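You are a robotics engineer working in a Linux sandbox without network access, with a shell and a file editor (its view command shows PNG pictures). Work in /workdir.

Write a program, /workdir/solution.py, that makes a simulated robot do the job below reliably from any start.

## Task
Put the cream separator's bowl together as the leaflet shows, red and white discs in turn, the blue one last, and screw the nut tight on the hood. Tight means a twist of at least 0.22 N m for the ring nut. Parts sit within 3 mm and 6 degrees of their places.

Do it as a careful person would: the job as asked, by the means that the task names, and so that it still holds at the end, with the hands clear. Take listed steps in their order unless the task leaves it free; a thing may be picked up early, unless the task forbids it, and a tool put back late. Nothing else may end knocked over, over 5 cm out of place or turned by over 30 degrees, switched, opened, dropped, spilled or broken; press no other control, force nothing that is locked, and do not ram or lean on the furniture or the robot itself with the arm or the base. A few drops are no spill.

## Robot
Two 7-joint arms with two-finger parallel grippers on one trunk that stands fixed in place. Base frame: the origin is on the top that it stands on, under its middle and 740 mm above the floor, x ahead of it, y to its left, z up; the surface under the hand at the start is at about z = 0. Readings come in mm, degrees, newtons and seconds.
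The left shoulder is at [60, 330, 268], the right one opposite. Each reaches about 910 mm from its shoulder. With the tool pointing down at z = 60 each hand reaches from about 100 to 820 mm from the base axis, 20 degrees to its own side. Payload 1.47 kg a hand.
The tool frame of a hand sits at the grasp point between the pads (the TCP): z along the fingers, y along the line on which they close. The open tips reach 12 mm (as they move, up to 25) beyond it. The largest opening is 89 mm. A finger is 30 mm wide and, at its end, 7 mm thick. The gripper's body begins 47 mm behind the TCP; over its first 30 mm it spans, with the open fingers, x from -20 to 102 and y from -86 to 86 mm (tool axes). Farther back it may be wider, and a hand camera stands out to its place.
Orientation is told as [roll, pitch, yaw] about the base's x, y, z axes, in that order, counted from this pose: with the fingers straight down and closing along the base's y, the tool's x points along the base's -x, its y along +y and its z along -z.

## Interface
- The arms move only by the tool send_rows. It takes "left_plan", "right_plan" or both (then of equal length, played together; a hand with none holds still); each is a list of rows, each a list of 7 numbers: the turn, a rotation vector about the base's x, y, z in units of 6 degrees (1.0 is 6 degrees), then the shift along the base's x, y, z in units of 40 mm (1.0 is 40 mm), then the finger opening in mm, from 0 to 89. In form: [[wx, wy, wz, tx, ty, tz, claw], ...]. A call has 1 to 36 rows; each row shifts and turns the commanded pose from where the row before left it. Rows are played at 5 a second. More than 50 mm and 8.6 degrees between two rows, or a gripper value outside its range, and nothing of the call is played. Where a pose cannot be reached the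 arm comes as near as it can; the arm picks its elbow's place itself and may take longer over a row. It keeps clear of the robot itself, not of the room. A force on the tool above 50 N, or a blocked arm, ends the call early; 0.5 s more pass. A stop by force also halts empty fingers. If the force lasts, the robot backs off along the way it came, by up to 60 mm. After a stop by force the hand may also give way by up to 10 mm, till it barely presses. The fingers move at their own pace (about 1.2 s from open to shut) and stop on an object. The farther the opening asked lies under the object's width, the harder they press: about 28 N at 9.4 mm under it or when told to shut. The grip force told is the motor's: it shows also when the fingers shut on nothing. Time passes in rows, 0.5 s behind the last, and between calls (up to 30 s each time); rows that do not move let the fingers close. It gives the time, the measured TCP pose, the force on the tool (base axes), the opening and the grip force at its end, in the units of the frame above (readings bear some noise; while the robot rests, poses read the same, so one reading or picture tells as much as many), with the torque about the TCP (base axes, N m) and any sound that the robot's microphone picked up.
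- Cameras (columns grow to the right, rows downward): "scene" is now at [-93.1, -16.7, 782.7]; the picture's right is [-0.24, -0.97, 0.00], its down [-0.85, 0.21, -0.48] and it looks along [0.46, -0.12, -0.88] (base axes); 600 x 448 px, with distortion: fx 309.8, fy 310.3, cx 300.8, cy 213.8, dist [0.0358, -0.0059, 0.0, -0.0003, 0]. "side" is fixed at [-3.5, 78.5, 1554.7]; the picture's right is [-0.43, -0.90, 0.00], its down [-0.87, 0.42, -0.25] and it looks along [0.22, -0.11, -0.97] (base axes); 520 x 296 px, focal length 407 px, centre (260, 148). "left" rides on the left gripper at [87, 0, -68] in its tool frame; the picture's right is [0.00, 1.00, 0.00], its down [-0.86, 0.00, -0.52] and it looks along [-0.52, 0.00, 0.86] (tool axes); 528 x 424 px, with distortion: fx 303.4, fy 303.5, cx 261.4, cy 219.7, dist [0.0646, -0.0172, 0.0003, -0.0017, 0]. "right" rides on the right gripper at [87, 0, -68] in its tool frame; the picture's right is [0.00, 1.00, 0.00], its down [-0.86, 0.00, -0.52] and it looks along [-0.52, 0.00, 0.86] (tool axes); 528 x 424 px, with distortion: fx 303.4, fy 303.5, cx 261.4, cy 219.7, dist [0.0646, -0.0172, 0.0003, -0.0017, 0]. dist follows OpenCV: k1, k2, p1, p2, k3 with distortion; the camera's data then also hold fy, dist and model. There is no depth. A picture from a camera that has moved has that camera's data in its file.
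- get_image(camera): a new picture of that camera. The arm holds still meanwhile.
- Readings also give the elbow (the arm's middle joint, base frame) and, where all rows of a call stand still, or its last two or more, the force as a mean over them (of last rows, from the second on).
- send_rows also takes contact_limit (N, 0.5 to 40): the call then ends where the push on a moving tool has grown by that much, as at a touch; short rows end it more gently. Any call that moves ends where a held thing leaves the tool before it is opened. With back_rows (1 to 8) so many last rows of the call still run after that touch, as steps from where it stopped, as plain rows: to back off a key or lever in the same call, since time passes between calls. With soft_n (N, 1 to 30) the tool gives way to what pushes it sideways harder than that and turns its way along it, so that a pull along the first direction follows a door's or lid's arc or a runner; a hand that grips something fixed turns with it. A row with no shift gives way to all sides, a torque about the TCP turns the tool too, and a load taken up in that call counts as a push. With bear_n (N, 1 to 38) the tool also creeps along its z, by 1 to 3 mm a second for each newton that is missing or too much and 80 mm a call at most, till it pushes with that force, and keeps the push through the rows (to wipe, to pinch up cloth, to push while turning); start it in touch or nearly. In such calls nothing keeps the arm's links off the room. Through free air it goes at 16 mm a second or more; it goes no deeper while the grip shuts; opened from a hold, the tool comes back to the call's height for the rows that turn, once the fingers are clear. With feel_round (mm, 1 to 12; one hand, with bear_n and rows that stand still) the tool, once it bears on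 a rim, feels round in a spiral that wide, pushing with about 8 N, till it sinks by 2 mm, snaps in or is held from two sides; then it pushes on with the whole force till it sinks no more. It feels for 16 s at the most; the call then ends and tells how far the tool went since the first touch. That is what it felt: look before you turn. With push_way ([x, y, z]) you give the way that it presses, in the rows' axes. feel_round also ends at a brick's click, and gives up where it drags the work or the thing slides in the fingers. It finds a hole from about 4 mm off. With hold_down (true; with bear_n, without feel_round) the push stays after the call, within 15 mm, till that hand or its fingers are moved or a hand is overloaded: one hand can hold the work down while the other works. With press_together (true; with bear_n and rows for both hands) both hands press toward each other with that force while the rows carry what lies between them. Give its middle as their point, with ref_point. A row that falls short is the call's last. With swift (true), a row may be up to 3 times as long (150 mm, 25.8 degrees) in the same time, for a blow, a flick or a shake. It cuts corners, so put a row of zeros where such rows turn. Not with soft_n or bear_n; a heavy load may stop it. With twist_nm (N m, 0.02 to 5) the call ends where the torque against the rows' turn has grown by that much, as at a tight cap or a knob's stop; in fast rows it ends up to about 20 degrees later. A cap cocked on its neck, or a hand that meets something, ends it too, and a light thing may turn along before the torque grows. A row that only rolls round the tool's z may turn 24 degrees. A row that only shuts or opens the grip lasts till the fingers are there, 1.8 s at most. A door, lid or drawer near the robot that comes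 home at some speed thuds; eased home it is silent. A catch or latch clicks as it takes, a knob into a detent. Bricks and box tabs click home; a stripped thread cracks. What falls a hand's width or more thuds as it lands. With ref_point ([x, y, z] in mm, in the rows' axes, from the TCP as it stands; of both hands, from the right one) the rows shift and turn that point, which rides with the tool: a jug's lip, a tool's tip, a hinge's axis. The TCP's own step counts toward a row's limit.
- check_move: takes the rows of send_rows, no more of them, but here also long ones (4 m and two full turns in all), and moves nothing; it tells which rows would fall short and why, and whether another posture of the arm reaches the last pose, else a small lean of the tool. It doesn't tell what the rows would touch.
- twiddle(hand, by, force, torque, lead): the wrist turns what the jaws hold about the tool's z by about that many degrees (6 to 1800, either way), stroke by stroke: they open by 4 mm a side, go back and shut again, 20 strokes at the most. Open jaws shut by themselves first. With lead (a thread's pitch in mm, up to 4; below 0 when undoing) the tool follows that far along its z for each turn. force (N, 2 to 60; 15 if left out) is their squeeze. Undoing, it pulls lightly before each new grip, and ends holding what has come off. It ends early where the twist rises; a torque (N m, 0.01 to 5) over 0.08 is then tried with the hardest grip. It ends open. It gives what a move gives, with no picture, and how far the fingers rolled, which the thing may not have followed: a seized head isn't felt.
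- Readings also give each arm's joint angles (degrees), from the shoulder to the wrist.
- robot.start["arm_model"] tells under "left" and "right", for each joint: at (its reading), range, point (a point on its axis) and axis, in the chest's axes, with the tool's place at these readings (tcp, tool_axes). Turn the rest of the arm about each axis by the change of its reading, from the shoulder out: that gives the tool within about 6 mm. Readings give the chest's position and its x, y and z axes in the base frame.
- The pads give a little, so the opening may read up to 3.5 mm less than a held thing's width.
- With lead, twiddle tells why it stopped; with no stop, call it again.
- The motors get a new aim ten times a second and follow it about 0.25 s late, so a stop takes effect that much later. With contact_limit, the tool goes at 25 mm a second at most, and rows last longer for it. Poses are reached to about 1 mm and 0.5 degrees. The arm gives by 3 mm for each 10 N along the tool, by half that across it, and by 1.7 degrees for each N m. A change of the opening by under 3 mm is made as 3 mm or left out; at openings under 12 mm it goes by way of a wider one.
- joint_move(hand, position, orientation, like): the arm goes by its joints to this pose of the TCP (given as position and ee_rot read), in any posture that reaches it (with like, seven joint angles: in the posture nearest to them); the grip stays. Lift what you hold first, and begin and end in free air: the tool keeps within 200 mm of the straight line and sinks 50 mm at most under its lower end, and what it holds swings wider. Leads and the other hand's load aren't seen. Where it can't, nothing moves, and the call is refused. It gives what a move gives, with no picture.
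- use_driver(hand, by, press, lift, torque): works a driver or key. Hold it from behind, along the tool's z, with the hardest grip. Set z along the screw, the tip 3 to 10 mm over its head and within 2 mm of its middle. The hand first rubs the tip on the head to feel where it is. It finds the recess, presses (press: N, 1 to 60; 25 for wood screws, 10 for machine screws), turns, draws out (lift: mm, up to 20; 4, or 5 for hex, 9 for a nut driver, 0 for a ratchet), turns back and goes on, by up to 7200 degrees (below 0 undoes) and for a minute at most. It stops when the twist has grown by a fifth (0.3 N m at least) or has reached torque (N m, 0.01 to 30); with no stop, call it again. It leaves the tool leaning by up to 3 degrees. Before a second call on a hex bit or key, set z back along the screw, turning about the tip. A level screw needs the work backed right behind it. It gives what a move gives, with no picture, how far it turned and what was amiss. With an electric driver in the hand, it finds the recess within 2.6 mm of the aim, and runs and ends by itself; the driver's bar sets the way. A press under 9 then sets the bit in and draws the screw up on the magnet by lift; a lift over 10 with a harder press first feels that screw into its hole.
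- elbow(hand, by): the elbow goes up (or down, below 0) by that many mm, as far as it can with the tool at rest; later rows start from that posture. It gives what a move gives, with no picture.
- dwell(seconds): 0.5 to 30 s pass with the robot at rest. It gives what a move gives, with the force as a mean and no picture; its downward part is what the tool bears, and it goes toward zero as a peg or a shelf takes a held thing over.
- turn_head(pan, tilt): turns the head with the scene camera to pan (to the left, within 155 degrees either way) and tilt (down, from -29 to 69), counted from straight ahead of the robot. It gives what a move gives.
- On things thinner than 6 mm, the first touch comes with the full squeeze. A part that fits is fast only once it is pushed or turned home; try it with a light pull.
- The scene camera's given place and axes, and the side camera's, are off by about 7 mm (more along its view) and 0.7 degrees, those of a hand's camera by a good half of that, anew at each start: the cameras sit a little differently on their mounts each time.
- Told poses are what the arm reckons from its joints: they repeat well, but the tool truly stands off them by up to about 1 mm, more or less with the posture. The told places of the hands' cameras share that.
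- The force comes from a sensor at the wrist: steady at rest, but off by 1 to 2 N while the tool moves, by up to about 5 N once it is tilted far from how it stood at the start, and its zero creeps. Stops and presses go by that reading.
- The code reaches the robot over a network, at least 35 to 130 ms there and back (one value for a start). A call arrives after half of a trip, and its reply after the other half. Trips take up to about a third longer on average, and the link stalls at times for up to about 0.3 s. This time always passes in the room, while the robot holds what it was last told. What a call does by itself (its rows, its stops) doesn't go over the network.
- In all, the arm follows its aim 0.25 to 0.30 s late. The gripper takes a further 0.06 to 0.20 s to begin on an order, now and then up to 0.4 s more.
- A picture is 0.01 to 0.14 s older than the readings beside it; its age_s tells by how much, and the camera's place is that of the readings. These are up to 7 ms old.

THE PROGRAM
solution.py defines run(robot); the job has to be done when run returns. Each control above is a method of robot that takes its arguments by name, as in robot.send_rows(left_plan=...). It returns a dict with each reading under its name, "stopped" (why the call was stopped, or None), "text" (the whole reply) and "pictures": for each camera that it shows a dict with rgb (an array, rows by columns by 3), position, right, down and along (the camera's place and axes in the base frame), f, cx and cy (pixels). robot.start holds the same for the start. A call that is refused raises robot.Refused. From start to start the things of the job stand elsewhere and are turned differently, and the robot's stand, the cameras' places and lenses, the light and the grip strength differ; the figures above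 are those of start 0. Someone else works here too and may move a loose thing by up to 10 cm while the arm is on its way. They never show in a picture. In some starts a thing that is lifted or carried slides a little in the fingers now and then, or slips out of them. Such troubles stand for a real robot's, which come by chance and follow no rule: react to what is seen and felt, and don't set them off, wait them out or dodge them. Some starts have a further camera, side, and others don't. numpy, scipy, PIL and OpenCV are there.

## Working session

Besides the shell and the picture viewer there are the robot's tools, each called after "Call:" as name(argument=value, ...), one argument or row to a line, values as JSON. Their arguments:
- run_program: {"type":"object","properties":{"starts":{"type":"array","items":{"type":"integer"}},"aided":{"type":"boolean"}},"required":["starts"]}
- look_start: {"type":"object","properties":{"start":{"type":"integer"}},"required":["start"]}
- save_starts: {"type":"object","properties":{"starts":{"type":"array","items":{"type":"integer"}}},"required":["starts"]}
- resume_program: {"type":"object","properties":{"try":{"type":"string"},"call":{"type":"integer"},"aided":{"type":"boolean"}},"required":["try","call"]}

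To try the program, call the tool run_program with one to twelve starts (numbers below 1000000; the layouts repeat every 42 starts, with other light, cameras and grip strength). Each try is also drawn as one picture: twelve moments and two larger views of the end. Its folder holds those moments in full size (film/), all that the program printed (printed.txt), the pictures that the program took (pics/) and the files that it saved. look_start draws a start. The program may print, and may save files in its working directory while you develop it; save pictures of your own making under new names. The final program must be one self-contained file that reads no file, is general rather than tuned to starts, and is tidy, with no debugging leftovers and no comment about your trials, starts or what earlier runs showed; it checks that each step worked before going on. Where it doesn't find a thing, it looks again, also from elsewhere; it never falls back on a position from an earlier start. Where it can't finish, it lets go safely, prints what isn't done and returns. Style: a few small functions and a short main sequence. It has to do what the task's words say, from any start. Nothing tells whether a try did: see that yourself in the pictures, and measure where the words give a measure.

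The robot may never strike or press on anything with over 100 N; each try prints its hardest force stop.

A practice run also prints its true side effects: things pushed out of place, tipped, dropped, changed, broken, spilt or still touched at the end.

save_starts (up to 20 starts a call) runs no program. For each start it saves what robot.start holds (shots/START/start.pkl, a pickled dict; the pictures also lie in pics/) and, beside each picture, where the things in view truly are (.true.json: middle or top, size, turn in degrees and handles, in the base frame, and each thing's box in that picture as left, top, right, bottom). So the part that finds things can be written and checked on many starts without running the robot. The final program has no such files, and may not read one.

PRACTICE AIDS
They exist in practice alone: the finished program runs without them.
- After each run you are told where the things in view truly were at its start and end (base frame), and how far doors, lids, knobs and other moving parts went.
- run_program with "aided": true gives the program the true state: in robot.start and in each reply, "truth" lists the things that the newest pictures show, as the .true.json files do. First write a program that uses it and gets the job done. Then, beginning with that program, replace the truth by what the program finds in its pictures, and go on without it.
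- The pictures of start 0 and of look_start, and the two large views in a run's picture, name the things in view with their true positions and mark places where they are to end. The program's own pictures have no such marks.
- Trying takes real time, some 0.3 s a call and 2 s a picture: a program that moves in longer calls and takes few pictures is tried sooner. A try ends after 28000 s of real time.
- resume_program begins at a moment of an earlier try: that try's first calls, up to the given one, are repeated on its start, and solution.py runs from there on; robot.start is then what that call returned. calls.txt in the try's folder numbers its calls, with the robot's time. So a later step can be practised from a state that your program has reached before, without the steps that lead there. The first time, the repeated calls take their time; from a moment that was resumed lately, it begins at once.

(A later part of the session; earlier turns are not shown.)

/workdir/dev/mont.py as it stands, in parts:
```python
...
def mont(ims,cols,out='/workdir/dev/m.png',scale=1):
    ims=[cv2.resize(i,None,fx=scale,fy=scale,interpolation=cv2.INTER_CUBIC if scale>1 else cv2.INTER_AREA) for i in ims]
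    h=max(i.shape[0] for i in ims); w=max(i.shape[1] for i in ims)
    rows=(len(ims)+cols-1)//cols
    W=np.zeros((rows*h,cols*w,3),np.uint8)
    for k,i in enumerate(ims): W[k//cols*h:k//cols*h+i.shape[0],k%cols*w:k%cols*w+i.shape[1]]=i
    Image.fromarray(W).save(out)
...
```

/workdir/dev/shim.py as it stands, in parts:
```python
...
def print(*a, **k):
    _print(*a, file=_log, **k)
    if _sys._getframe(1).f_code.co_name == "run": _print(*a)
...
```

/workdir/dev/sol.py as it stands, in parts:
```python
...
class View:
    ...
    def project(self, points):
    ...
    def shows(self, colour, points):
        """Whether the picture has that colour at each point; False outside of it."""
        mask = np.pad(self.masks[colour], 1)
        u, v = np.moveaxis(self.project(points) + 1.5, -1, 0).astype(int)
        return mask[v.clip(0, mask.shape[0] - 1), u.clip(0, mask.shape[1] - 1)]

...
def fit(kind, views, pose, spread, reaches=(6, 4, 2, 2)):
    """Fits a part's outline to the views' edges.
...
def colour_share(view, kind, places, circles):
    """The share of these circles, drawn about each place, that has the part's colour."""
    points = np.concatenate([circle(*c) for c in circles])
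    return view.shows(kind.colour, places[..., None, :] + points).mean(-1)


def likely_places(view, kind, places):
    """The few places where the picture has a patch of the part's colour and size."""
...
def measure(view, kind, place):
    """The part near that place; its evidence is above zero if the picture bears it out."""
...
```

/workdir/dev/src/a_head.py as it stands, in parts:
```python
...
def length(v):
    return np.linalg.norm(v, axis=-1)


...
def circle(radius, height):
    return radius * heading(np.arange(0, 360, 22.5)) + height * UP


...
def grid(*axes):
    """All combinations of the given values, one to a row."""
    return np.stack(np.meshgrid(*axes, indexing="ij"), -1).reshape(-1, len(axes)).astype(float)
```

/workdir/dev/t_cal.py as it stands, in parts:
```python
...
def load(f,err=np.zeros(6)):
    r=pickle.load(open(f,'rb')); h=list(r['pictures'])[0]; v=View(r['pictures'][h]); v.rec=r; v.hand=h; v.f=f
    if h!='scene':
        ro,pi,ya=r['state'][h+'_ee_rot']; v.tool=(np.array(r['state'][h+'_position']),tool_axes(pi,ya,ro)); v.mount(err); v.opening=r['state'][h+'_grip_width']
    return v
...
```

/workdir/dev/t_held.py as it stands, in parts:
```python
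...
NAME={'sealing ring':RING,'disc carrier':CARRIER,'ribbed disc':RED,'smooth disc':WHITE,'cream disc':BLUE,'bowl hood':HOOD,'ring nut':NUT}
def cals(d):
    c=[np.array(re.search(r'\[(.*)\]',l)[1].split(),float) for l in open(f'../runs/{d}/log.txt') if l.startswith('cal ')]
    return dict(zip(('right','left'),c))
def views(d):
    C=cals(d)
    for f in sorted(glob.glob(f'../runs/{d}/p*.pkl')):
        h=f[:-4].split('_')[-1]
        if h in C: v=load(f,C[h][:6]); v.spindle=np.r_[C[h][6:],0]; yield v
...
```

```bash
cd /workdir/dev && cat mont.py t_held.py t_cal.py | head -120; for s in 1 4 5 6 7 12; do echo "=== $s"; W=200 ./lg 014_start$s 'plan|seen|Not done|left the tool|thud' | tail -22; done
```

```text
import sys,pickle,numpy as np,cv2
from PIL import Image
def load(f):
    if f.endswith('.pkl'):
        r=pickle.load(open(f,'rb'))
        if 'pictures' in r: r=list(r['pictures'].values())[0]
        return r['rgb']
    return np.array(Image.open(f).convert('RGB'))
def mont(ims,cols,out='/workdir/dev/m.png',scale=1):
    ims=[cv2.resize(i,None,fx=scale,fy=scale,interpolation=cv2.INTER_CUBIC if scale>1 else cv2.INTER_AREA) for i in ims]
    h=max(i.shape[0] for i in ims); w=max(i.shape[1] for i in ims)
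    rows=(len(ims)+cols-1)//cols
    W=np.zeros((rows*h,cols*w,3),np.uint8)
    for k,i in enumerate(ims): W[k//cols*h:k//cols*h+i.shape[0],k%cols*w:k%cols*w+i.shape[1]]=i
    Image.fromarray(W).save(out)
if __name__=='__main__':
    mont([load(f) for f in sys.argv[4:]],int(sys.argv[2]),sys.argv[1],float(sys.argv[3]))
from t_cal import *
import re
NAME={'sealing ring':RING,'disc carrier':CARRIER,'ribbed disc':RED,'smooth disc':WHITE,'cream disc':BLUE,'bowl hood':HOOD,'ring nut':NUT}
def cals(d):
    c=[np.array(re.search(r'\[(.*)\]',l)[1].split(),float) for l in open(f'../runs/{d}/log.txt') if l.startswith('cal ')]
    return dict(zip(('right','left'),c))
def views(d):
    C=cals(d)
    for f in sorted(glob.glob(f'../runs/{d}/p*.pkl')):
        h=f[:-4].split('_')[-1]
        if h in C: v=load(f,C[h][:6]); v.spindle=np.r_[C[h][6:],0]; yield v
if __name__=='__main__':
  for d in sys.argv[1:]:
    for v in views(d):
        for t in v.rec['truth']:
            if t['name'] in NAME and t['foot_top_z'][0]>145:
                k=NAME[t['name']]; foot=np.r_[t['centre'][:2],t['foot_top_z'][0]]; fw=unit(v.tool[1][:,0]*[1,1,0]); out=[]
                for off in ((0,0),(0,7),(4,0)):
                    x,sh,n=fit(k,[v],lambda x,_:(foot+(x[0]+off[0])*fw+(x[1]+off[1])*UP+x[2]*v.tool[1][:,1],np.eye(3)),(4,6,1),(10,6,4,2,2)); out+=[(x+[*off,0]).round(1),round(sh,2)]
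                print(d[4:],k.name,*out)
exec(open('sol.py').read())
import pickle,glob,sys,time
from mont import mont
np.set_printoptions(precision=2,suppress=True,linewidth=200)
def load(f,err=np.zeros(6)):
    r=pickle.load(open(f,'rb')); h=list(r['pictures'])[0]; v=View(r['pictures'][h]); v.rec=r; v.hand=h; v.f=f
    if h!='scene':
        ro,pi,ya=r['state'][h+'_ee_rot']; v.tool=(np.array(r['state'][h+'_position']),tool_axes(pi,ya,ro)); v.mount(err); v.opening=r['state'][h+'_grip_width']
    return v
def draw(v,kind,foot,axes=np.eye(3),sc=3,half=80):
    P,T=outline(kind,(v.eye-foot)@axes); uv=v.project(foot+P@axes.T); px,n,ok=v.edges(foot+P@axes.T,T@axes.T,2); ok=ok&(length(px-uv)<1)
    x0,y0=((uv.max(0)+uv.min(0))/2-half).astype(int)
    im=cv2.warpAffine(v.pic['rgb'],np.float32([[sc,0,-x0*sc],[0,sc,-y0*sc]]),(int(2*half*sc),int(2*half*sc)),flags=cv2.INTER_CUBIC)
    im=(255*(im/255.)**0.7).astype(np.uint8)
    for k,p in enumerate(uv): cv2.circle(im,tuple(np.round((p-[x0,y0])*sc).astype(int)),1,(0,255,0) if ok[k] else (255,0,255),-1)
    return im
def cal(views,place):
    near=place+grid(np.arange(-40,41,3),np.arange(-40,41,3),[0])
    P=np.array([next(likely_places(v,BASE,near),place) for v in views[:3]]); mid=P.mean(0); print('   ',P[:,:2].ravel())
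    bias=np.mean([(mid-p)@v.tool[1] for p,v in zip(P,views)],0)
    def pose(x,v):
        v.mount(x[:6]+[*bias,0,0,0]); return mid+[*x[6:],0],np.eye(3)
    x,share,n=fit(BASE,views,pose,(5,5,5,.5,.5,.5,5,5),(6,4,3,2,2))
    return x[:6]+[*bias,0,0,0],mid+[*x[6:],0],share
if __name__=='__main__':
  ims=[]
  for d in sys.argv[1:]:
    V=[load(f) for f in sorted(glob.glob(f'../runs/{d}/p0*.pkl'))]
    for h in('right','left'):
        vs=[v for v in V if v.hand==h and 'calibrate' in v.rec['who']]; place=vs[0].tool[0]*[1,1,0]
        for sub in (vs[:3],vs):
            for v in vs: v.mount(np.zeros(6))
            t=time.time(); e,p,sh=cal(sub,place); print(d,h,e,p,round(sh,2),round(time.time()-t,1))
        for v in vs: v.mount(e)
        print('   per view',*[measure(v,BASE,p).place[:2]-p[:2] for v in vs])
        NAME={'sealing ring':RING,'disc carrier':CARRIER,'ribbed disc':RED,'smooth disc':WHITE,'cream disc':BLUE,'bowl hood':HOOD,'ring nut':NUT}
        E=[]
        for v in vs:
            for t in v.rec['truth']:
                if t['name'] in NAME:
                    m=measure(v,NAME[t['name']],np.r_[t['centre'][:2],0])
                    if m.evidence>2: E.append(m.place[:2]-t['centre'][:2])
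        print('   parts',len(E),np.mean(E,0),np.std(E,0))
        ims+=[draw(v,BASE,p) for v in vs[:2]]
  mont(ims,4)
=== 1
seen [555.9 265.8 0.] 4.320049315338486
plan red disc [289.8 318.2 0.] [(24, 'left', -15, 177), (20, 'left', 15, 67), (20, 'left', -27, 157)]
seen [292.2 318.4 0.] 4.340837814083451
plan white disc [465.5 -314.7 0.] [(26, 'right', 0, 182), (21, 'right', -15, 132), (20, 'right', 15, 102)]
seen [465.2 -313.9 0.] 4.302267796955615
plan red disc [451.8 15.3 0.] [(26, 'left', 0, 141), (26, 'right', 0, 221), (21, 'left', -15, 121)]
seen [450.3 14.5 0.] 4.154423542764699
plan white disc [283.8 -259.6 0.] [(25, 'left', 0, 111), (24, 'right', -15, 197), (20, 'right', -27, 197)]
seen [285.5 -258.8 0.] 4.935473131081184
plan blue disc [454. 361.4 0.] [(27, 'left', 0, 185), (23, 'left', -15, 185), (20, 'left', 15, 265)]
seen [454.9 360.1 0.] 3.7533477120590693
plan hood [283.7 -471.7 0.] [(28, 'right', 0, 148), (24, 'right', -15, 148), (22, 'right', 15, 108)]
seen [277.5 -465.4 0.] 1.1894903186008348
[523] put_on>travel>follow t941 r [341.5 -127.2 274.8] [0.3 -0.4 -144.3] F [-0.2 -0.5 -0.1] w 28.5 J [23 -26 11 133 5 72 -4] E [-18 -352 555] heard: thud | STOP the held thing left the tool
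plan hood [409.8 -325.5 0.] [(28, 'right', 0, 181), (23, 'right', -15, 181), (21, 'right', 15, 161)]
plan hood [410.2 -326.1 0.] [(28, 'right', 0, 181), (23, 'right', -15, 181), (21, 'right', 15, 201)]
plan hood [410. -325.6 0.] [(28, 'right', 0, 181), (23, 'right', -15, 181), (21, 'right', 15, 161)]
plan hood [409.6 -325.4 0.] [(28, 'right', 0, 181), (23, 'right', -15, 181), (21, 'right', 15, 161)]
plan hood [410.4 -325.9 0.] [(28, 'right', 0, 181), (23, 'right', -15, 181), (21, 'right', 15, 201)]
plan hood [410.3 -325.8 0.] [(28, 'right', 0, 181), (23, 'right', -15, 181), (21, 'right', 15, 161)]
plan hood [409.9 -325.6 0.] [(28, 'right', 0, 181), (23, 'right', -15, 181), (21, 'right', 15, 161)]
Not done: the hood doesn't go on.
=== 4
seen [138.8 -230.4 0.] 3.052668976287452
plan disc carrier [435.6 -81.6 0.] [(26, 'right', 0, 213), (25, 'left', 0, 132), (21, 'right', -15, 213)]
seen [428.2 -79.4 0.] 4.703132153660422
plan red disc [196.8 -19.4 0.] [(27, 'right', 0, 246), (26, 'left', 0, 111), (23, 'right', -15, 246)]
seen [197.9 -19.3 0.] 4.762375183803178
plan white disc [101. -76.2 0.] [(20, 'right', -15, 171), (17, 'right', -27, 181), (16, 'left', -27, 146)]
seen [102.7 -76.1 0.] 4.192178984834018
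plan red disc [55.1 106.8 0.] [(5, 'left', -27, 189), (1, 'left', 0, 199), (1, 'left', 27, 9)]
seen [56.5 106.5 0.] 3.5975436678362853
plan white disc [448.4 -356.5 0.] [(27, 'right', 0, 176), (22, 'right', -15, 176), (20, 'right', 15, 116)]
seen [449.4 -355.8 0.] 3.969190740959869
plan red disc [707.3 -250.3 0.] [(22, 'right', 0, 157), (18, 'right', 15, 237), (17, 'right', -15, 107)]
seen [695.4 -242.7 0.] 4.861143716456468
plan white disc [788.9 -456.6 0.] [(121, 'left', 27, -17), (17, 'right', 15, 170), (16, 'left', -27, 123)]
plan white disc [788.4 -456.7 0.] [(121, 'left', 27, 283), (18, 'right', 15, 170), (16, 'left', -27, 123)]
plan white disc [788.5 -456.7 0.] [(121, 'left', 27, -17), (18, 'right', 15, 170), (16, 'left', -27, 123)]
plan white disc [788.4 -456.8 0.] [(121, 'left', 27, -17), (18, 'right', 15, 170), (16, 'left', -27, 143)]
plan white disc [784. -459. 0.] [(118, 'left', 27, -17), (19, 'right', 15, 170), (15, 'right', 27, 130)]
plan white disc [788.6 -456.7 0.] [(121, 'left', 27, -17), (18, 'right', 15, 170), (16, 'left', -27, 143)]
plan white disc [788.5 -456.7 0.] [(121, 'left', 27, -17), (18, 'right', 15, 170), (16, 'left', -27, 143)]
plan white disc [788.6 -456.6 0.] [(121, 'left', 27, -17), (18, 'right', 15, 170), (16, 'left', -27, 143)]
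Not done: the white disc doesn't go on.
=== 5
plan disc carrier [467.8 -79.8 0.] [(26, 'right', 0, 212), (26, 'left', 0, 135), (21, 'right', -15, 242)]
seen [467.5 -77. 0.] 5.3112957942199595
plan red disc [283.8 -288. 0.] [(24, 'left', 0, 110), (24, 'right', -15, 191), (20, 'right', -27, 191)]
seen [281.1 -287.1 0.] 5.189333322101102
[140] put_on>travel>follow t256 l [318.6 -176.6 206.5] [0.1 0.1 117.3] F [-0.1 0.2 0.] w 18.0 J [25 27 47 94 -21 68 14] E [193 226 513] heard: thud | STOP the held thing left the tool
plan red disc [195.4 -46.9 0.] [(27, 'right', 0, 244), (27, 'left', 0, 110), (23, 'right', -15, 244)]
seen [195.1 -46.5 0.] 4.080501415669242
plan white disc [385.7 43.2 0.] [(27, 'left', 0, 139), (26, 'right', 0, 229), (22, 'left', -15, 139)]
seen [384.6 43.4 0.] 4.6886542057257286
plan red disc [346.5 253.4 0.] [(27, 'left', 0, 165), (25, 'right', 0, 244), (23, 'left', -15, 155)]
seen [346.7 252.1 0.] 4.967566940814729
plan white disc [381.1 -436.1 0.] [(27, 'right', 0, 162), (23, 'right', -15, 162), (20, 'right', 15, 82)]
seen [382.2 -435. 0.] 4.080501415669242
plan red disc [197.4 -214.3 0.] [(19, 'left', -15, 134), (19, 'right', -27, 180), (18, 'left', 0, 104)]
plan red disc [197.7 -214.7 0.] [(19, 'left', -15, 134), (19, 'right', -27, 180), (18, 'left', 0, 104)]
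plan red disc [197.6 -214.3 0.] [(19, 'left', -15, 134), (19, 'right', -27, 180), (18, 'left', 0, 104)]
plan red disc [197.5 -214.5 0.] [(19, 'left', -15, 134), (19, 'right', -27, 180), (18, 'left', 0, 104)]
plan red disc [197.1 -214.3 0.] [(19, 'left', -15, 134), (19, 'right', -27, 180), (18, 'left', 0, 104)]
plan red disc [197.1 -214.4 0.] [(19, 'left', -15, 134), (19, 'right', -27, 180), (18, 'left', 0, 104)]
plan red disc [197.5 -214.5 0.] [(19, 'left', -15, 134), (19, 'right', -27, 180), (18, 'left', 0, 104)]
plan red disc [197.8 -214.3 0.] [(19, 'left', -15, 134), (19, 'right', -27, 180), (18, 'left', 0, 104)]
Not done: the red disc doesn't go on.
=== 6
plan red disc [209.4 401.2 0.] [(20, 'left', -27, 195), (8, 'left', -15, 205), (7, 'right', 27, 308)]
seen [209.9 400.7 0.] 3.987508585457983
plan red disc [304.2 524.4 0.] [(27, 'left', 0, 219), (23, 'left', -15, 219), (20, 'left', 15, 139)]
seen [305.5 523.9 0.] 4.6886542057257286
[146] fit_part>pick>slide t276 l [305.5 523.8 206.9] [0.2 0.3 -141.5] F [0.1 0. -0.1] w 17.6 J [-20 -32 -16 148 -10 62 9] E [-49 306 544] heard: thud | STOP the held thing left the tool
plan red disc [207.6 401.2 0.] [(20, 'left', -27, 206), (8, 'left', -15, 206), (6, 'right', 27, 309)]
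seen [210.5 400.5 0.] 4.2665083994587345
plan white disc [536.8 -232.6 0.] [(25, 'right', 0, 182), (20, 'right', -15, 172), (16, 'right', 15, 282)]
seen [537.5 -232.6 0.] 4.597956305337444
plan red disc [246.6 -338.3 0.] [(21, 'right', -15, 177), (20, 'right', -27, 167), (18, 'left', 15, 76)]
seen [248.2 -336.1 0.] 4.043520155584585
plan white disc [404. -100.9 0.] [(26, 'right', 0, 234), (22, 'left', 0, 129), (21, 'right', -15, 224)]
seen [403.6 -100.1 0.] 4.597956305337444
plan red disc [250.6 531.3 0.] [(27, 'left', 0, 227), (24, 'left', -15, 227), (21, 'left', 15, 157)]
plan red disc [251. 531.6 0.] [(27, 'left', 0, 227), (24, 'left', -15, 227), (21, 'left', 15, 157)]
plan red disc [249.6 531.8 0.] [(27, 'left', 0, 227), (24, 'left', -15, 227), (21, 'left', 15, 157)]
plan red disc [250.5 531.7 0.] [(27, 'left', 0, 227), (24, 'left', -15, 227), (21, 'left', 15, 157)]
plan red disc [250.6 531.3 0.] [(27, 'left', 0, 227), (24, 'left', -15, 227), (21, 'left', 15, 157)]
plan red disc [250.6 531.4 0.] [(27, 'left', 0, 227), (24, 'left', -15, 227), (21, 'left', 15, 157)]
plan red disc [250.4 530.8 0.] [(27, 'left', 0, 227), (24, 'left', -15, 227), (21, 'left', 15, 297)]
plan red disc [250. 531.1 0.] [(27, 'left', 0, 227), (24, 'left', -15, 227), (21, 'left', 15, 297)]
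Not done: the red disc doesn't go on.
=== 7
seen [208.4 -182.1 0.] 4.232185030752927
plan disc carrier [209.7 -182.1 0.] [(25, 'left', 0, 106), (23, 'right', -15, 225), (20, 'left', -15, 106)]
seen [208.9 -182.5 0.] 4.738332748448872
plan red disc [200.9 144.2 0.] [(26, 'right', 0, 253), (24, 'left', -15, 127), (21, 'right', -15, 253)]
seen [203.4 144.6 0.] 4.098886381106141
plan white disc [326.1 84. 0.] [(27, 'left', 0, 137), (26, 'right', 0, 237), (22, 'left', -15, 167)]
seen [327. 84.7 0.] 4.597956305337444
plan red disc [138.7 -29.7 0.] [(22, 'right', 0, 205), (21, 'left', -15, 122), (21, 'right', -15, 215)]
seen [140.3 -27.8 0.] 4.006579288573785
plan white disc [219. -315.5 0.] [(20, 'right', -27, 185), (17, 'left', -15, 194), (17, 'left', 15, 64)]
seen [218.7 -315.4 0.] 2.779920106964403
plan red disc [492.7 -507.1 0.] [(26, 'right', 0, 158), (21, 'right', -15, 158), (20, 'right', 15, 88)]
seen [493.5 -507. 0.] 4.320049315338486
plan white disc [357.6 -670.6 0.] [(61, 'left', 27, -43), (27, 'right', 0, 131), (22, 'right', -15, 131)]
plan white disc [353.9 -700.7 0.] [(120, 'left', 27, -44), (26, 'right', 0, 128), (22, 'right', -15, 128)]
plan white disc [353.9 -700.6 0.] [(120, 'left', 27, 256), (26, 'right', 0, 128), (22, 'right', -15, 128)]
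plan white disc [356.9 -670.5 0.] [(61, 'left', 27, 257), (27, 'right', 0, 131), (22, 'right', -15, 131)]
plan white disc [353.9 -700.6 0.] [(120, 'left', 27, -44), (26, 'right', 0, 128), (22, 'right', -15, 128)]
plan white disc [353.8 -700.4 0.] [(119, 'left', 27, -44), (26, 'right', 0, 128), (22, 'right', -15, 128)]
plan white disc [353.8 -700.6 0.] [(120, 'left', 27, -44), (26, 'right', 0, 128), (22, 'right', -15, 128)]
plan white disc [353.9 -700.6 0.] [(120, 'left', 27, -44), (26, 'right', 0, 128), (22, 'right', -15, 128)]
Not done: the white disc doesn't go on.
=== 12
plan red disc [128.1 -61.6 0.] [(22, 'right', 0, 196), (21, 'right', -15, 196), (20, 'left', -15, 160)]
seen [128.4 -62.4 0.] 3.287955622254206
plan white disc [124.4 187.9 0.] [(20, 'left', -27, 114), (15, 'right', 27, 343), (14, 'right', -27, 173)]
seen [124.7 186.8 0.] 2.5342103744997617
plan white disc [820.2 -455.5 0.] [(169, 'left', 27, -16), (61, 'left', -27, 124), (41, 'left', 15, -16)]
plan white disc [542.8 -469.8 0.] [(26, 'right', 0, 164), (22, 'right', -15, 164), (20, 'right', 15, 94)]
seen [548.6 -463.7 0.] 3.582839534564
plan red disc [688.5 -281.3 0.] [(25, 'right', 0, 184), (20, 'right', 15, 184), (18, 'right', -15, 114)]
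seen [697.2 -276.2 0.] 4.541212249570832
plan white disc [820.9 -456.2 0.] [(171, 'left', 27, -16), (63, 'left', -27, 124), (43, 'left', 15, -16)]
plan white disc [123.7 187.4 0.] [(20, 'left', -27, 114), (15, 'right', 27, 343), (14, 'right', -27, 173)]
seen [124.7 186.4 0.] 3.0559595692497123
plan white disc [115.3 175.7 0.] [(20, 'left', -27, 110), (15, 'right', 27, 344), (15, 'right', -27, 184)]
seen [124.4 186.9 0.] 4.563826057957602
plan white disc [819.9 -455.4 0.] [(168, 'left', 27, -16), (60, 'left', -27, 124), (40, 'left', 15, -16)]
plan white disc [821. -456. 0.] [(171, 'left', 27, -16), (63, 'left', -27, 124), (42, 'left', 15, -16)]
plan white disc [115.2 175.8 0.] [(20, 'left', -27, 110), (15, 'right', 27, 344), (15, 'right', -27, 184)]
seen [124.7 187.1 0.] 3.746202497085718
plan white disc [124.5 187.2 0.] [(20, 'left', -27, 114), (15, 'right', 27, 343), (14, 'right', -27, 173)]
seen [124.9 186.8 0.] 2.7578171722497413
plan white disc [820.2 -455.6 0.] [(169, 'left', 27, -16), (61, 'left', -27, 144), (41, 'left', 15, -16)]
Not done: the white disc doesn't go on.
```

```bash
cd /workdir/dev && W=330 ./lg 014_start5 | sed -n '/^\[133\]/,/^\[150\]/p'; W=330 ./lg 014_start6 | sed -n '/^\[142\]/,/^\[152\]/p'; W=330 ./lg 014_start1 | sed -n '/^\[517\]/,/^\[530\]/p'; W=250 ./lg 014_start5 'look_closely' | tail -2;  W=250 ./lg 014_start6 'look_closely' | tail -2;  W=250 ./lg 014_start1 'look_closely' | tail -2; cat ../runs/014_start5/printed.txt; ls ../runs/014_start5 | grep -v pkl
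```

```text
[133] pick>travel>follow t243 l [283.4 -287.7 200.3] [-0.2 0.2 110.1] F [0.2 0.2 0.] w 88.7 J [47 46 41 63 -29 79 14] E [197 131 442] 
[134] pick>look_closely>view p038 [('ribbed disc', [281, -287, 13], 0, 0)]
seen [281.1 -287.1 0.] 5.189333322101102
[135] fit_part>pick>slide t248 l [281.2 -287.1 90.9] [0. 0. 109.7] F [0. 0.1 0.1] w 50.0 J [45 52 40 74 -33 66 17] E [217 126 417] 
[136] pick>look_closely>view p039 [('ribbed disc', [281, -287, 13], 0, 0)]
[137] fit_part>pick>slide t251 l [280.9 -286.8 46.7] [0.1 0.1 109.7] F [0. 0.2 0.3] w 50.0 J [46 55 38 75 -35 61 18] E [222 119 402] 
[138] fit_part>pick>set_fingers t252 l [280.9 -286.8 46.7] [0.1 0.1 109.7] F [0. 0.4 0.3] w 30.4 J [46 55 38 75 -35 61 18] E [222 119 402] 
[139] fit_part>pick>slide t255 l [280.8 -286.9 206.6] [-0.1 -0.2 110.2] F [-0.3 0.3 -0.1] w 30.4 J [48 46 40 62 -28 81 14] E [195 130 443] 
[140] put_on>travel>follow t256 l [318.6 -176.6 206.5] [0.1 0.1 117.3] F [-0.1 0.2 0.] w 18.0 J [25 27 47 94 -21 68 14] E [193 226 513] heard: thud | STOP the held thing left the tool
[141] fit_part>put_on>view p040 []
goal [329.5 -100. 101.7 0. 122.1]
[142] put_on>let_go>set_fingers t258 l [318.5 -176.7 206.3] [0.1 0.1 117.2] F [0. 0.2 0.] w 46.1 J [25 27 47 94 -21 68 14] E [193 226 513] 
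[143] put_on>let_go>slide t259 l [318.3 -176.9 220.] [0. 0.1 117.2] F [-0.1 0.2 0.] w 46.1 J [25 26 47 93 -20 70 13] E [190 227 515] 
[144] put_on>let_go>set_fingers t260 l [318.3 -176.9 219.8] [0.1 0.1 117.2] F [-0.1 0.2 0.1] w 88.7 J [25 26 47 93 -20 70 13] E [190 227 515] 
[145] put_on>let_go>view p041 []
rests red disc [0.4 -1.3 -2.1 1.1 0.4] 0.4692737430167598 0.0
plan red disc [195.4 -46.9 0.] [(27, 'right', 0, 244), (27, 'left', 0, 110), (23, 'right', -15, 244)]
[146] travel>park>follow t263 l [343.7 96. 244.4] [0. -0.1 129.9] F [0. 0.5 0.] w 88.7 J [2 -24 33 134 14 68 -23] E [-22 305 553] 
[147] travel>park>follow t266 l [265. 354. 289.4] [0.1 0.2 153.9] F [0. 0.1 0.1] w 88.7 J [-12 -57 3 149 3 88 -36] E [-151 284 473] 
[148] travel>park>follow t268 l [174. 574. 350.7] [-0.2 0.2 -175.] F [-0.2 0.3 0.3] w 88.7 J [-26 -46 -24 131 -17 93 -39] E [-109 270 505] 
[149] pick>travel>follow t270 r [252.7 -296. 262.9] [0.1 -0.4 -144.8] F [0. -0.3 0.] w 88.7 J [-8 -61 12 154 10 87 -38] E [-169 -285 453] 
[150] pick>travel>follow t272 r [195.4 -46.7 200.5] [0. 0.3 -115.6] F [-0.2 -0.1 0.3] w 88.7 J [10 -45 47 147 34 70 -30] E [-126 -323 501] 
[142] fit_part>pick>slide t269 l [305.1 523.5 91.2] [0. -0.2 -141.4] F [0. 0. 0.] w 49.7 J [-19 -17 -20 159 -10 38 7] E [16 334 562] 
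[143] pick>look_closely>view p041 [('ribbed disc', [305, 523, 13], 0, 0)]
[144] fit_part>pick>slide t272 l [305.9 523.2 45.4] [-0.2 0.3 -141.4] F [0.4 0.2 -0.1] w 49.7 J [-18 -8 -22 161 -7 26 6] E [63 351 565] 
[145] fit_part>pick>set_fingers t274 l [305.9 523.3 45.4] [-0.2 0.3 -141.4] F [0.4 -0.1 0.] w 32.0 J [-18 -8 -22 161 -7 26 6] E [63 351 565] 
[146] fit_part>pick>slide t276 l [305.5 523.8 206.9] [0.2 0.3 -141.5] F [0.1 0. -0.1] w 17.6 J [-20 -32 -16 148 -10 62 9] E [-49 306 544] heard: thud | STOP the held thing left the tool
[147] pick>let_go>set_fingers t277 l [305.6 524. 206.7] [0.2 0.2 -141.4] F [0.1 -0.2 -0.3] w 45.7 J [-20 -32 -17 148 -10 62 8] E [-49 306 544] 
[148] pick>let_go>slide t278 l [305.3 523.8 220.4] [0.2 0.3 -141.4] F [0.5 -0.1 -0.2] w 45.7 J [-20 -32 -16 147 -9 65 9] E [-53 304 542] 
[149] pick>let_go>set_fingers t280 l [305.2 523.8 220.2] [0.2 0.2 -141.4] F [0.4 0. -0.1] w 88.9 J [-20 -32 -16 147 -9 65 9] E [-53 304 542] 
[150] pick>let_go>view p042 [('ribbed disc', [259, 527, 13], 180, 0)]
plan red disc [207.6 401.2 0.] [(20, 'left', -27, 206), (8, 'left', -15, 206), (6, 'right', 27, 309)]
[151] pick>travel>follow t282 l [229.8 411.6 200.5] [-0.1 -26.8 -154.5] F [0.2 0. 0.1] w 88.9 J [-13 -32 -11 149 -4 89 5] E [-50 314 544] 
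[152] pick>look_closely>view p043 [('ribbed disc', [209, 401, 13], 0, 0)]
[517] fit_part>pick>slide t930 r [277.2 -466. 159.1] [0. 0.1 147.4] F [0.3 -0.6 -0.2] w 60.3 J [-14 -42 -18 163 -14 59 12] E [-99 -306 518] 
[518] pick>look_closely>view p145 [('bowl hood', [278, -466, 52], 0, 0)]
[519] fit_part>pick>slide t934 r [277.6 -465. 114.3] [-0.1 0. 147.9] F [0. -0.4 -0.2] w 60.3 J [-14 -36 -20 167 -16 48 12] E [-73 -314 534] 
[520] fit_part>pick>set_fingers t935 r [277.5 -465. 114.3] [-0.1 0. 147.9] F [0. -0.8 -0.4] w 43.2 J [-14 -36 -20 167 -16 48 12] E [-73 -314 534] 
[521] fit_part>pick>slide t937 r [277.4 -466.2 274.6] [0.1 -0.3 147.4] F [-0.1 -0.3 -2.1] w 43.2 J [-12 -46 -14 146 -10 80 12] E [-116 -305 507] 
[522] put_on>travel>follow t940 r [367.7 -285.7 274.2] [0.1 0.1 -171.9] F [-0.1 0.1 -1.8] w 43.2 J [10 -33 -1 139 -1 74 1] E [-55 -350 542] 
[523] put_on>travel>follow t941 r [341.5 -127.2 274.8] [0.3 -0.4 -144.3] F [-0.2 -0.5 -0.1] w 28.5 J [23 -26 11 133 5 72 -4] E [-18 -352 555] heard: thud | STOP the held thing left the tool
[524] fit_part>put_on>view p146 [('smooth disc', [330, -100, 95], 0, 82), ('cream disc', [330, -101, 107], 0, 90)]
goal [329.4 -100.7 142.3 0. 220.4]
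[525] put_on>let_go>set_fingers t942 r [341.1 -126.7 274.6] [0.2 -0.4 -144.3] F [0.2 -0.6 -0.4] w 56.4 J [23 -26 11 133 5 72 -4] E [-18 -352 554] 
[526] put_on>let_go>slide t944 r [341.1 -126.7 274.6] [0.2 -0.4 -144.3] F [0.1 -0.6 -0.5] w 56.4 J [23 -26 11 133 5 72 -4] E [-18 -352 554] 
[527] put_on>let_go>set_fingers t945 r [341.1 -126.7 274.5] [0.2 -0.4 -144.3] F [0. -0.5 -0.4] w 88.5 J [23 -26 11 133 5 72 -4] E [-18 -352 554] 
[528] put_on>let_go>view p147 [('smooth disc', [330, -100, 95], 0, 82), ('cream disc', [330, -101, 107], 0, 90)]
rests hood [-0.8 -1.6 0.3 -0.8 0.5] 0.3942652329749104 0.0
[529] glance>park>follow t948 r [264.8 -376.6 311.2] [-0.3 -0.1 -163.9] F [0.3 -0.5 -0.3] w 88.5 J [6 -56 -11 144 -9 91 -16] E [-151 -364 475] 
[530] glance>park>follow t950 r [173.9 -574.5 349.8] [0.2 -0.1 175.2] F [0.1 -0.3 -0.5] w 88.5 J [-5 -54 -33 129 -27 99 -26] E [-155 -339 474] 
[445] pick>look_closely>view p113 [('ribbed disc', [187, -220, 13], 180, 0)]
[480] pick>look_closely>view p121 [('ribbed disc', [187, -220, 13], 180, 0)]
[585] pick>look_closely>view p163 [('ribbed disc', [259, 527, 13], 180, 0)]
[638] pick>look_closely>view p178 [('ribbed disc', [259, 527, 13], 180, 0)]
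[704] pick>look_closely>view p195 [('bowl hood', [405, -327, 44], 90, -9)]
[734] pick>look_closely>view p203 [('bowl hood', [405, -327, 44], 90, -9)]
Not done: the red disc doesn't go on.
calls.txt
film
film.png
log.txt
pics
printed.txt
solution.py
```

```bash
cd /workdir/dev && cat > t_second.py <<'E'
from t_held import *
ims=[]
for d in sorted(glob.glob('../runs/014*')):
    d=d.split('/')[-1]
    for v in views(d):
        if 'look_closely' in v.rec['who'] and v.opening<85:
            T=[t for t in v.rec['truth'] if t['name'] in NAME]
            if not T: print(d,v.f[-14:],'none'); continue
            t=min(T,key=lambda t:length(t['centre'][:2]-(v.tool[0]+70*v.tool[1][:,2])[:2])); k=NAME[t['name']]; p=np.r_[t['centre'][:2],0]
            sh,share,n=fit(k,[v],lambda x,_:(p+[*x,0],np.eye(3)),(10,10))
            lp=[q for q in likely_places(v,k,p+grid(np.arange(-100,100,5),np.arange(-100,100,5),[0])) if length(q-p)<30]
            ev=[round(measure(v,k,q).evidence,1) for q in lp]
            if not ev or max(ev)<2:
                print(d,v.f[-14:],k.name,v.rec['state'][v.hand+'_ee_rot'][1],sh,round(share,2),n,'tab',v.shows("table", p + circle(k.patch[2][0] + 20, 0)).mean(),'col',colour_share(v,k,p,k.patch[:2]),[q-p for q in lp],ev)
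                ims.append(v.pic['rgb'])
mont(ims[:12],4,scale=.6)
E
python3 t_second.py
```

```text
014_start1 p021_right.pkl sealing ring 45.0 [-0.08 -0.7 ] 0.72 181 tab 0.875 col 0.9375 [array([ 0. , -2.5,  0. ])] [np.float64(1.6)]
014_start1 p031_right.pkl sealing ring 45.0 [-0.3  -0.67] 0.71 184 tab 0.875 col 0.96875 [array([0., 0., 0.])] [np.float64(1.4)]
014_start1 p041_right.pkl sealing ring 45.2 [-0.13 -0.65] 0.73 181 tab 0.8125 col 1.0 [array([ 0. , -2.5,  0. ])] [np.float64(1.6)]
014_start1 p051_right.pkl sealing ring 45.1 [-0.34 -0.03] 0.73 180 tab 0.8125 col 0.96875 [array([0., 0., 0.])] [np.float64(1.7)]
014_start1 p064_right.pkl disc carrier 0.4 [0.25 0.05] 0.94 217 tab 0.9375 col 0.625 [array([0. , 7.5, 0. ])] [np.float64(-4.2)]
014_start1 p081_right.pkl disc carrier 0.2 [ 0.16 -0.76] 0.92 217 tab 0.9375 col 0.625 [array([0., 5., 0.])] [np.float64(-2.4)]
014_start1 p097_right.pkl disc carrier 0.3 [ 0.04 -0.92] 0.92 217 tab 0.875 col 0.625 [array([0., 5., 0.])] [np.float64(-0.7)]
014_start12 /p019_left.pkl sealing ring 45.1 [ 0.12 -0.42] 0.63 187 tab 0.875 col 0.9375 [array([0., 0., 0.])] [np.float64(0.4)]
014_start12 /p031_left.pkl white disc -27.1 [ 0.72 -0.18] 0.89 169 tab 0.9375 col 0.65625 [array([ 0.  , -6.88,  0.  ])] [np.float64(-3.1)]
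014_start12 /p048_left.pkl white disc -27.1 [ 0.78 -0.08] 0.89 168 tab 1.0 col 0.65625 [array([-0.62, -5.  ,  0.  ])] [np.float64(-2.5)]
014_start12 /p055_left.pkl white disc -27.3 [ 0.68 -0.06] 0.93 170 tab 1.0 col 0.65625 [array([ 0. , -7.5,  0. ])] [np.float64(-2.2)]
014_start12 /p064_left.pkl white disc -27.1 [ 0.73 -0.12] 0.9 170 tab 0.9375 col 0.6875 [array([ 0. , -7.5,  0. ])] [np.float64(-1.9)]
014_start12 /p071_left.pkl white disc -27.0 [ 0.79 -0.18] 0.9 169 tab 1.0 col 0.65625 [array([ 0.  , -6.67,  0.  ])] [np.float64(-2.7)]
014_start2 p021_right.pkl sealing ring 44.9 [-0.26 -0.43] 0.68 179 tab 0.75 col 0.90625 [array([ 0. , -2.5,  0. ])] [np.float64(0.7)]
014_start2 /p039_left.pkl red disc -27.0 [-0.32 -0.08] 0.96 170 tab 1.0 col 0.6875 [array([ 8.33, -5.  ,  0.  ])] [np.float64(-3.0)]
014_start2 /p049_left.pkl red disc -27.2 [-0.09 -0.23] 0.94 170 tab 1.0 col 0.8125 [array([ 5.  , -1.67,  0.  ])] [np.float64(-2.4)]
014_start2 /p058_left.pkl red disc -26.9 [-0.13 -0.66] 0.95 169 tab 1.0 col 0.75 [array([ 5., -5.,  0.])] [np.float64(-2.4)]
014_start2 p079_right.pkl hood -0.2 [-0.2   0.02] 0.68 253 tab 0.75 col 0.90625 [array([-5. , -2.5,  0. ])] [np.float64(1.5)]
014_start3 p021_right.pkl sealing ring 45.2 [ 0.99 -0.13] 0.68 179 tab 0.875 col 1.0 [array([0., 0., 0.])] [np.float64(1.1)]
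014_start3 /p029_left.pkl red disc -27.0 [-0.77 -0.92] 0.91 169 tab 0.9375 col 0.8125 [array([7.5, 2.5, 0. ])] [np.float64(-2.6)]
014_start3 /p049_left.pkl red disc -27.0 [-0.79 -0.85] 0.92 169 tab 1.0 col 0.875 [array([7.5, 0. , 0. ])] [np.float64(-2.2)]
014_start3 /p058_left.pkl red disc -27.0 [-0.48 -0.32] 0.93 170 tab 1.0 col 0.78125 [array([10.,  0.,  0.])] [np.float64(-2.7)]
014_start3 /p067_left.pkl red disc -26.9 [-0.49 -0.16] 0.91 170 tab 1.0 col 0.84375 [array([5.83, 0.83, 0.  ])] [np.float64(-2.5)]
014_start3 p083_right.pkl ring nut -27.1 [0.42 0.01] 0.57 95 tab 1.0 col 0.9375 [array([5. , 2.5, 0. ])] [np.float64(0.9)]
014_start3 p086_right.pkl ring nut -27.1 [0.57 0.11] 0.55 95 tab 1.0 col 0.96875 [array([2.5, 2.5, 0. ])] [np.float64(1.2)]
014_start3 p089_right.pkl ring nut -26.9 [ 0.34 -0.28] 0.58 95 tab 1.0 col 0.9375 [array([5., 5., 0.])] [np.float64(0.0)]
014_start3 p098_right.pkl ring nut -26.9 [ 0.07 -0.56] 0.57 95 tab 1.0 col 0.875 [array([5.83, 5.83, 0.  ])] [np.float64(-4.2)]
014_start3 p107_right.pkl ring nut -27.0 [ 0.64 -0.01] 0.64 95 tab 1.0 col 0.9375 [array([7.5, 5. , 0. ])] [np.float64(-2.8)]
014_start3 p116_right.pkl ring nut -26.9 [ 0.43 -0.42] 0.6 95 tab 1.0 col 0.9375 [array([5. , 2.5, 0. ])] [np.float64(0.6)]
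014_start4 /p019_left.pkl sealing ring 45.1 [-0.83 -0.96] 0.6 181 tab 0.8125 col 0.9375 [array([0., 0., 0.])] [np.float64(-0.0)]
014_start5 p021_right.pkl sealing ring 44.9 [0.35 0.25] 0.63 177 tab 0.875 col 1.0 [array([0., 0., 0.])] [np.float64(0.4)]
014_start5 p031_right.pkl sealing ring 44.9 [1.1  0.81] 0.64 175 tab 0.875 col 1.0 [array([0., 0., 0.])] [np.float64(0.5)]
014_start6 p031_right.pkl sealing ring 44.9 [ 0.08 -0.93] 0.65 178 tab 0.75 col 1.0 [array([-2.5,  0. ,  0. ])] [np.float64(0.7)]
```

View /workdir/dev/m.png

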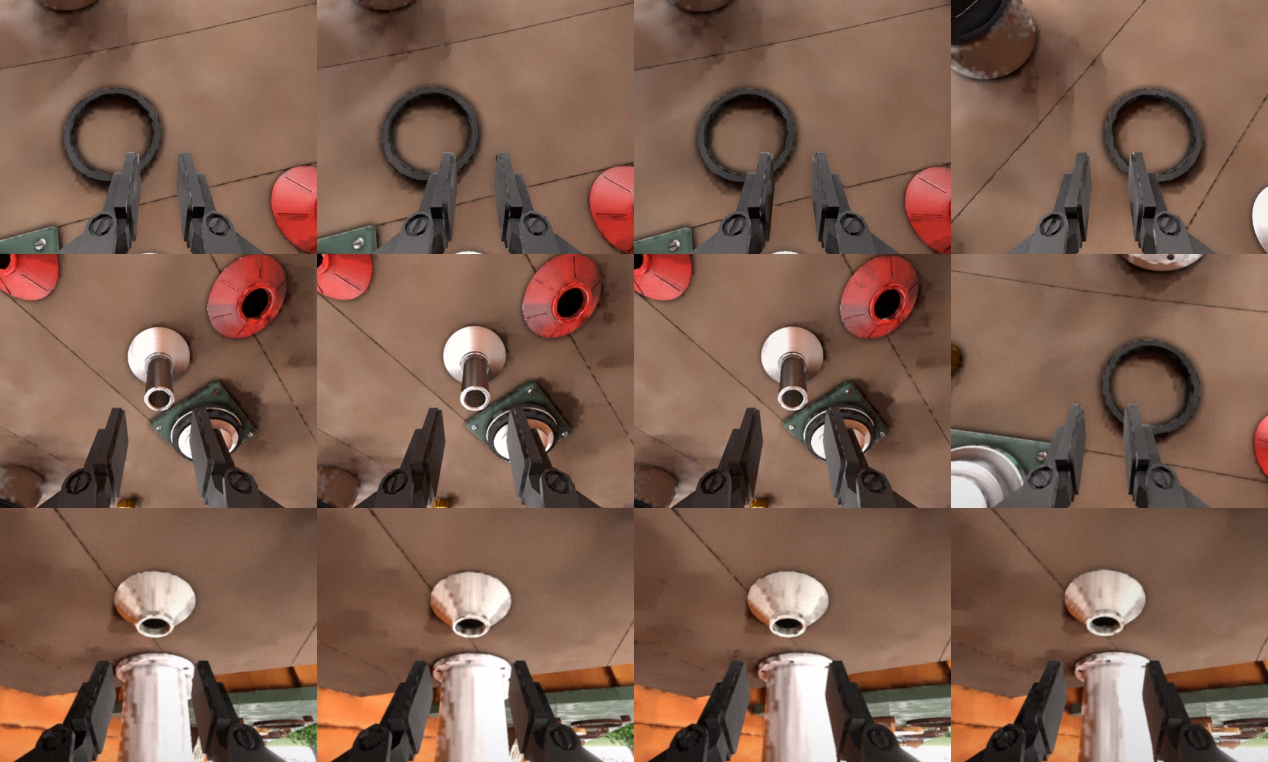

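```bash
cd /workdir/dev && cat > t_fallen.py <<'E'
from t_held import *
def fallen(d):
    C=cals(d)
    for f in sorted(glob.glob(f'../runs/{d}/p*.pkl')):
        h=f[:-4].split('_')[-1]
        r=pickle.load(open(f,'rb'))
        for t in r['truth']:
            if t['name'] in NAME and t['tilt']>10:
                yield load(f,C[h][:6] if h in C else np.zeros(6)),t
if __name__=='__main__':
  ims=[]
  for d in sys.argv[1:]:
    L=list(fallen(d)); seen=[]
    for v,t in L:
        if any(length(v.eye-e)<30 for e in seen): continue
        u=v.project(np.array(t['centre'],float))
        if not(30<u[0]<500 and 30<u[1]<390): continue
        seen.append(v.eye); dist=length(v.eye-t['centre']); half=int(80*303/dist); sc=200/(2*half)
        print(d,v.f[-14:],t['name'],t['centre'],t['tilt'],round(dist))
        M=np.float32([[sc,0,-(u[0]-half)*sc],[0,sc,-(u[1]-half)*sc]])
        ims.append(np.concatenate([cv2.warpAffine(v.pic['rgb'],M,(200,200),flags=cv2.INTER_CUBIC),cv2.warpAffine(np.uint8(v.masks[NAME[t['name']].colour][...,None]*[255,255,255]),M,(200,200))[::2,::2].repeat(2,1)[:, ::2].repeat(1,0).repeat(2,1)[:, :200]],0))
        if len(seen)>=7: break
  mont(ims,7)
E
python3 t_fallen.py 013_start2 014_start1 014_start5 014_start6
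```

```text
013_start2 p075_right.pkl bowl hood [386.0, -257.0, 44.0] 90 366
013_start2 p078_scene.pkl bowl hood [369.0, -283.0, 44.0] 90 913
013_start2 /p081_left.pkl bowl hood [369.0, -283.0, 44.0] 90 507
013_start2 p083_right.pkl bowl hood [369.0, -283.0, 44.0] 90 447
013_start2 p085_right.pkl bowl hood [369.0, -283.0, 44.0] 90 244
014_start1 p146_right.pkl bowl hood [434.0, -333.0, 46.0] 98 391
014_start1 p148_scene.pkl bowl hood [405.0, -327.0, 44.0] 90 944
014_start1 /p151_left.pkl bowl hood [405.0, -327.0, 44.0] 90 544
014_start1 p153_right.pkl bowl hood [405.0, -327.0, 44.0] 90 431
014_start1 p155_right.pkl bowl hood [405.0, -327.0, 44.0] 90 238
014_start5 /p040_left.pkl ribbed disc [187.0, -220.0, 16.0] 174 305
014_start5 p042_right.pkl ribbed disc [187.0, -220.0, 13.0] 180 365
014_start5 p043_right.pkl ribbed disc [187.0, -220.0, 13.0] 180 298
014_start5 p044_right.pkl ribbed disc [187.0, -220.0, 13.0] 180 382
014_start5 /p048_left.pkl ribbed disc [187.0, -220.0, 13.0] 180 319
014_start5 p054_right.pkl ribbed disc [187.0, -220.0, 13.0] 180 453
014_start5 p058_scene.pkl ribbed disc [187.0, -220.0, 13.0] 180 847
014_start6 /p042_left.pkl ribbed disc [259.0, 527.0, 13.0] 180 309
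014_start6 /p045_left.pkl ribbed disc [259.0, 527.0, 13.0] 180 572
014_start6 p059_scene.pkl ribbed disc [259.0, 527.0, 13.0] 180 994
014_start6 /p060_left.pkl ribbed disc [259.0, 527.0, 13.0] 180 485
014_start6 /p061_left.pkl ribbed disc [259.0, 527.0, 13.0] 180 556
014_start6 /p067_left.pkl ribbed disc [259.0, 527.0, 13.0] 180 502
014_start6 /p068_left.pkl ribbed disc [259.0, 527.0, 13.0] 180 632
```

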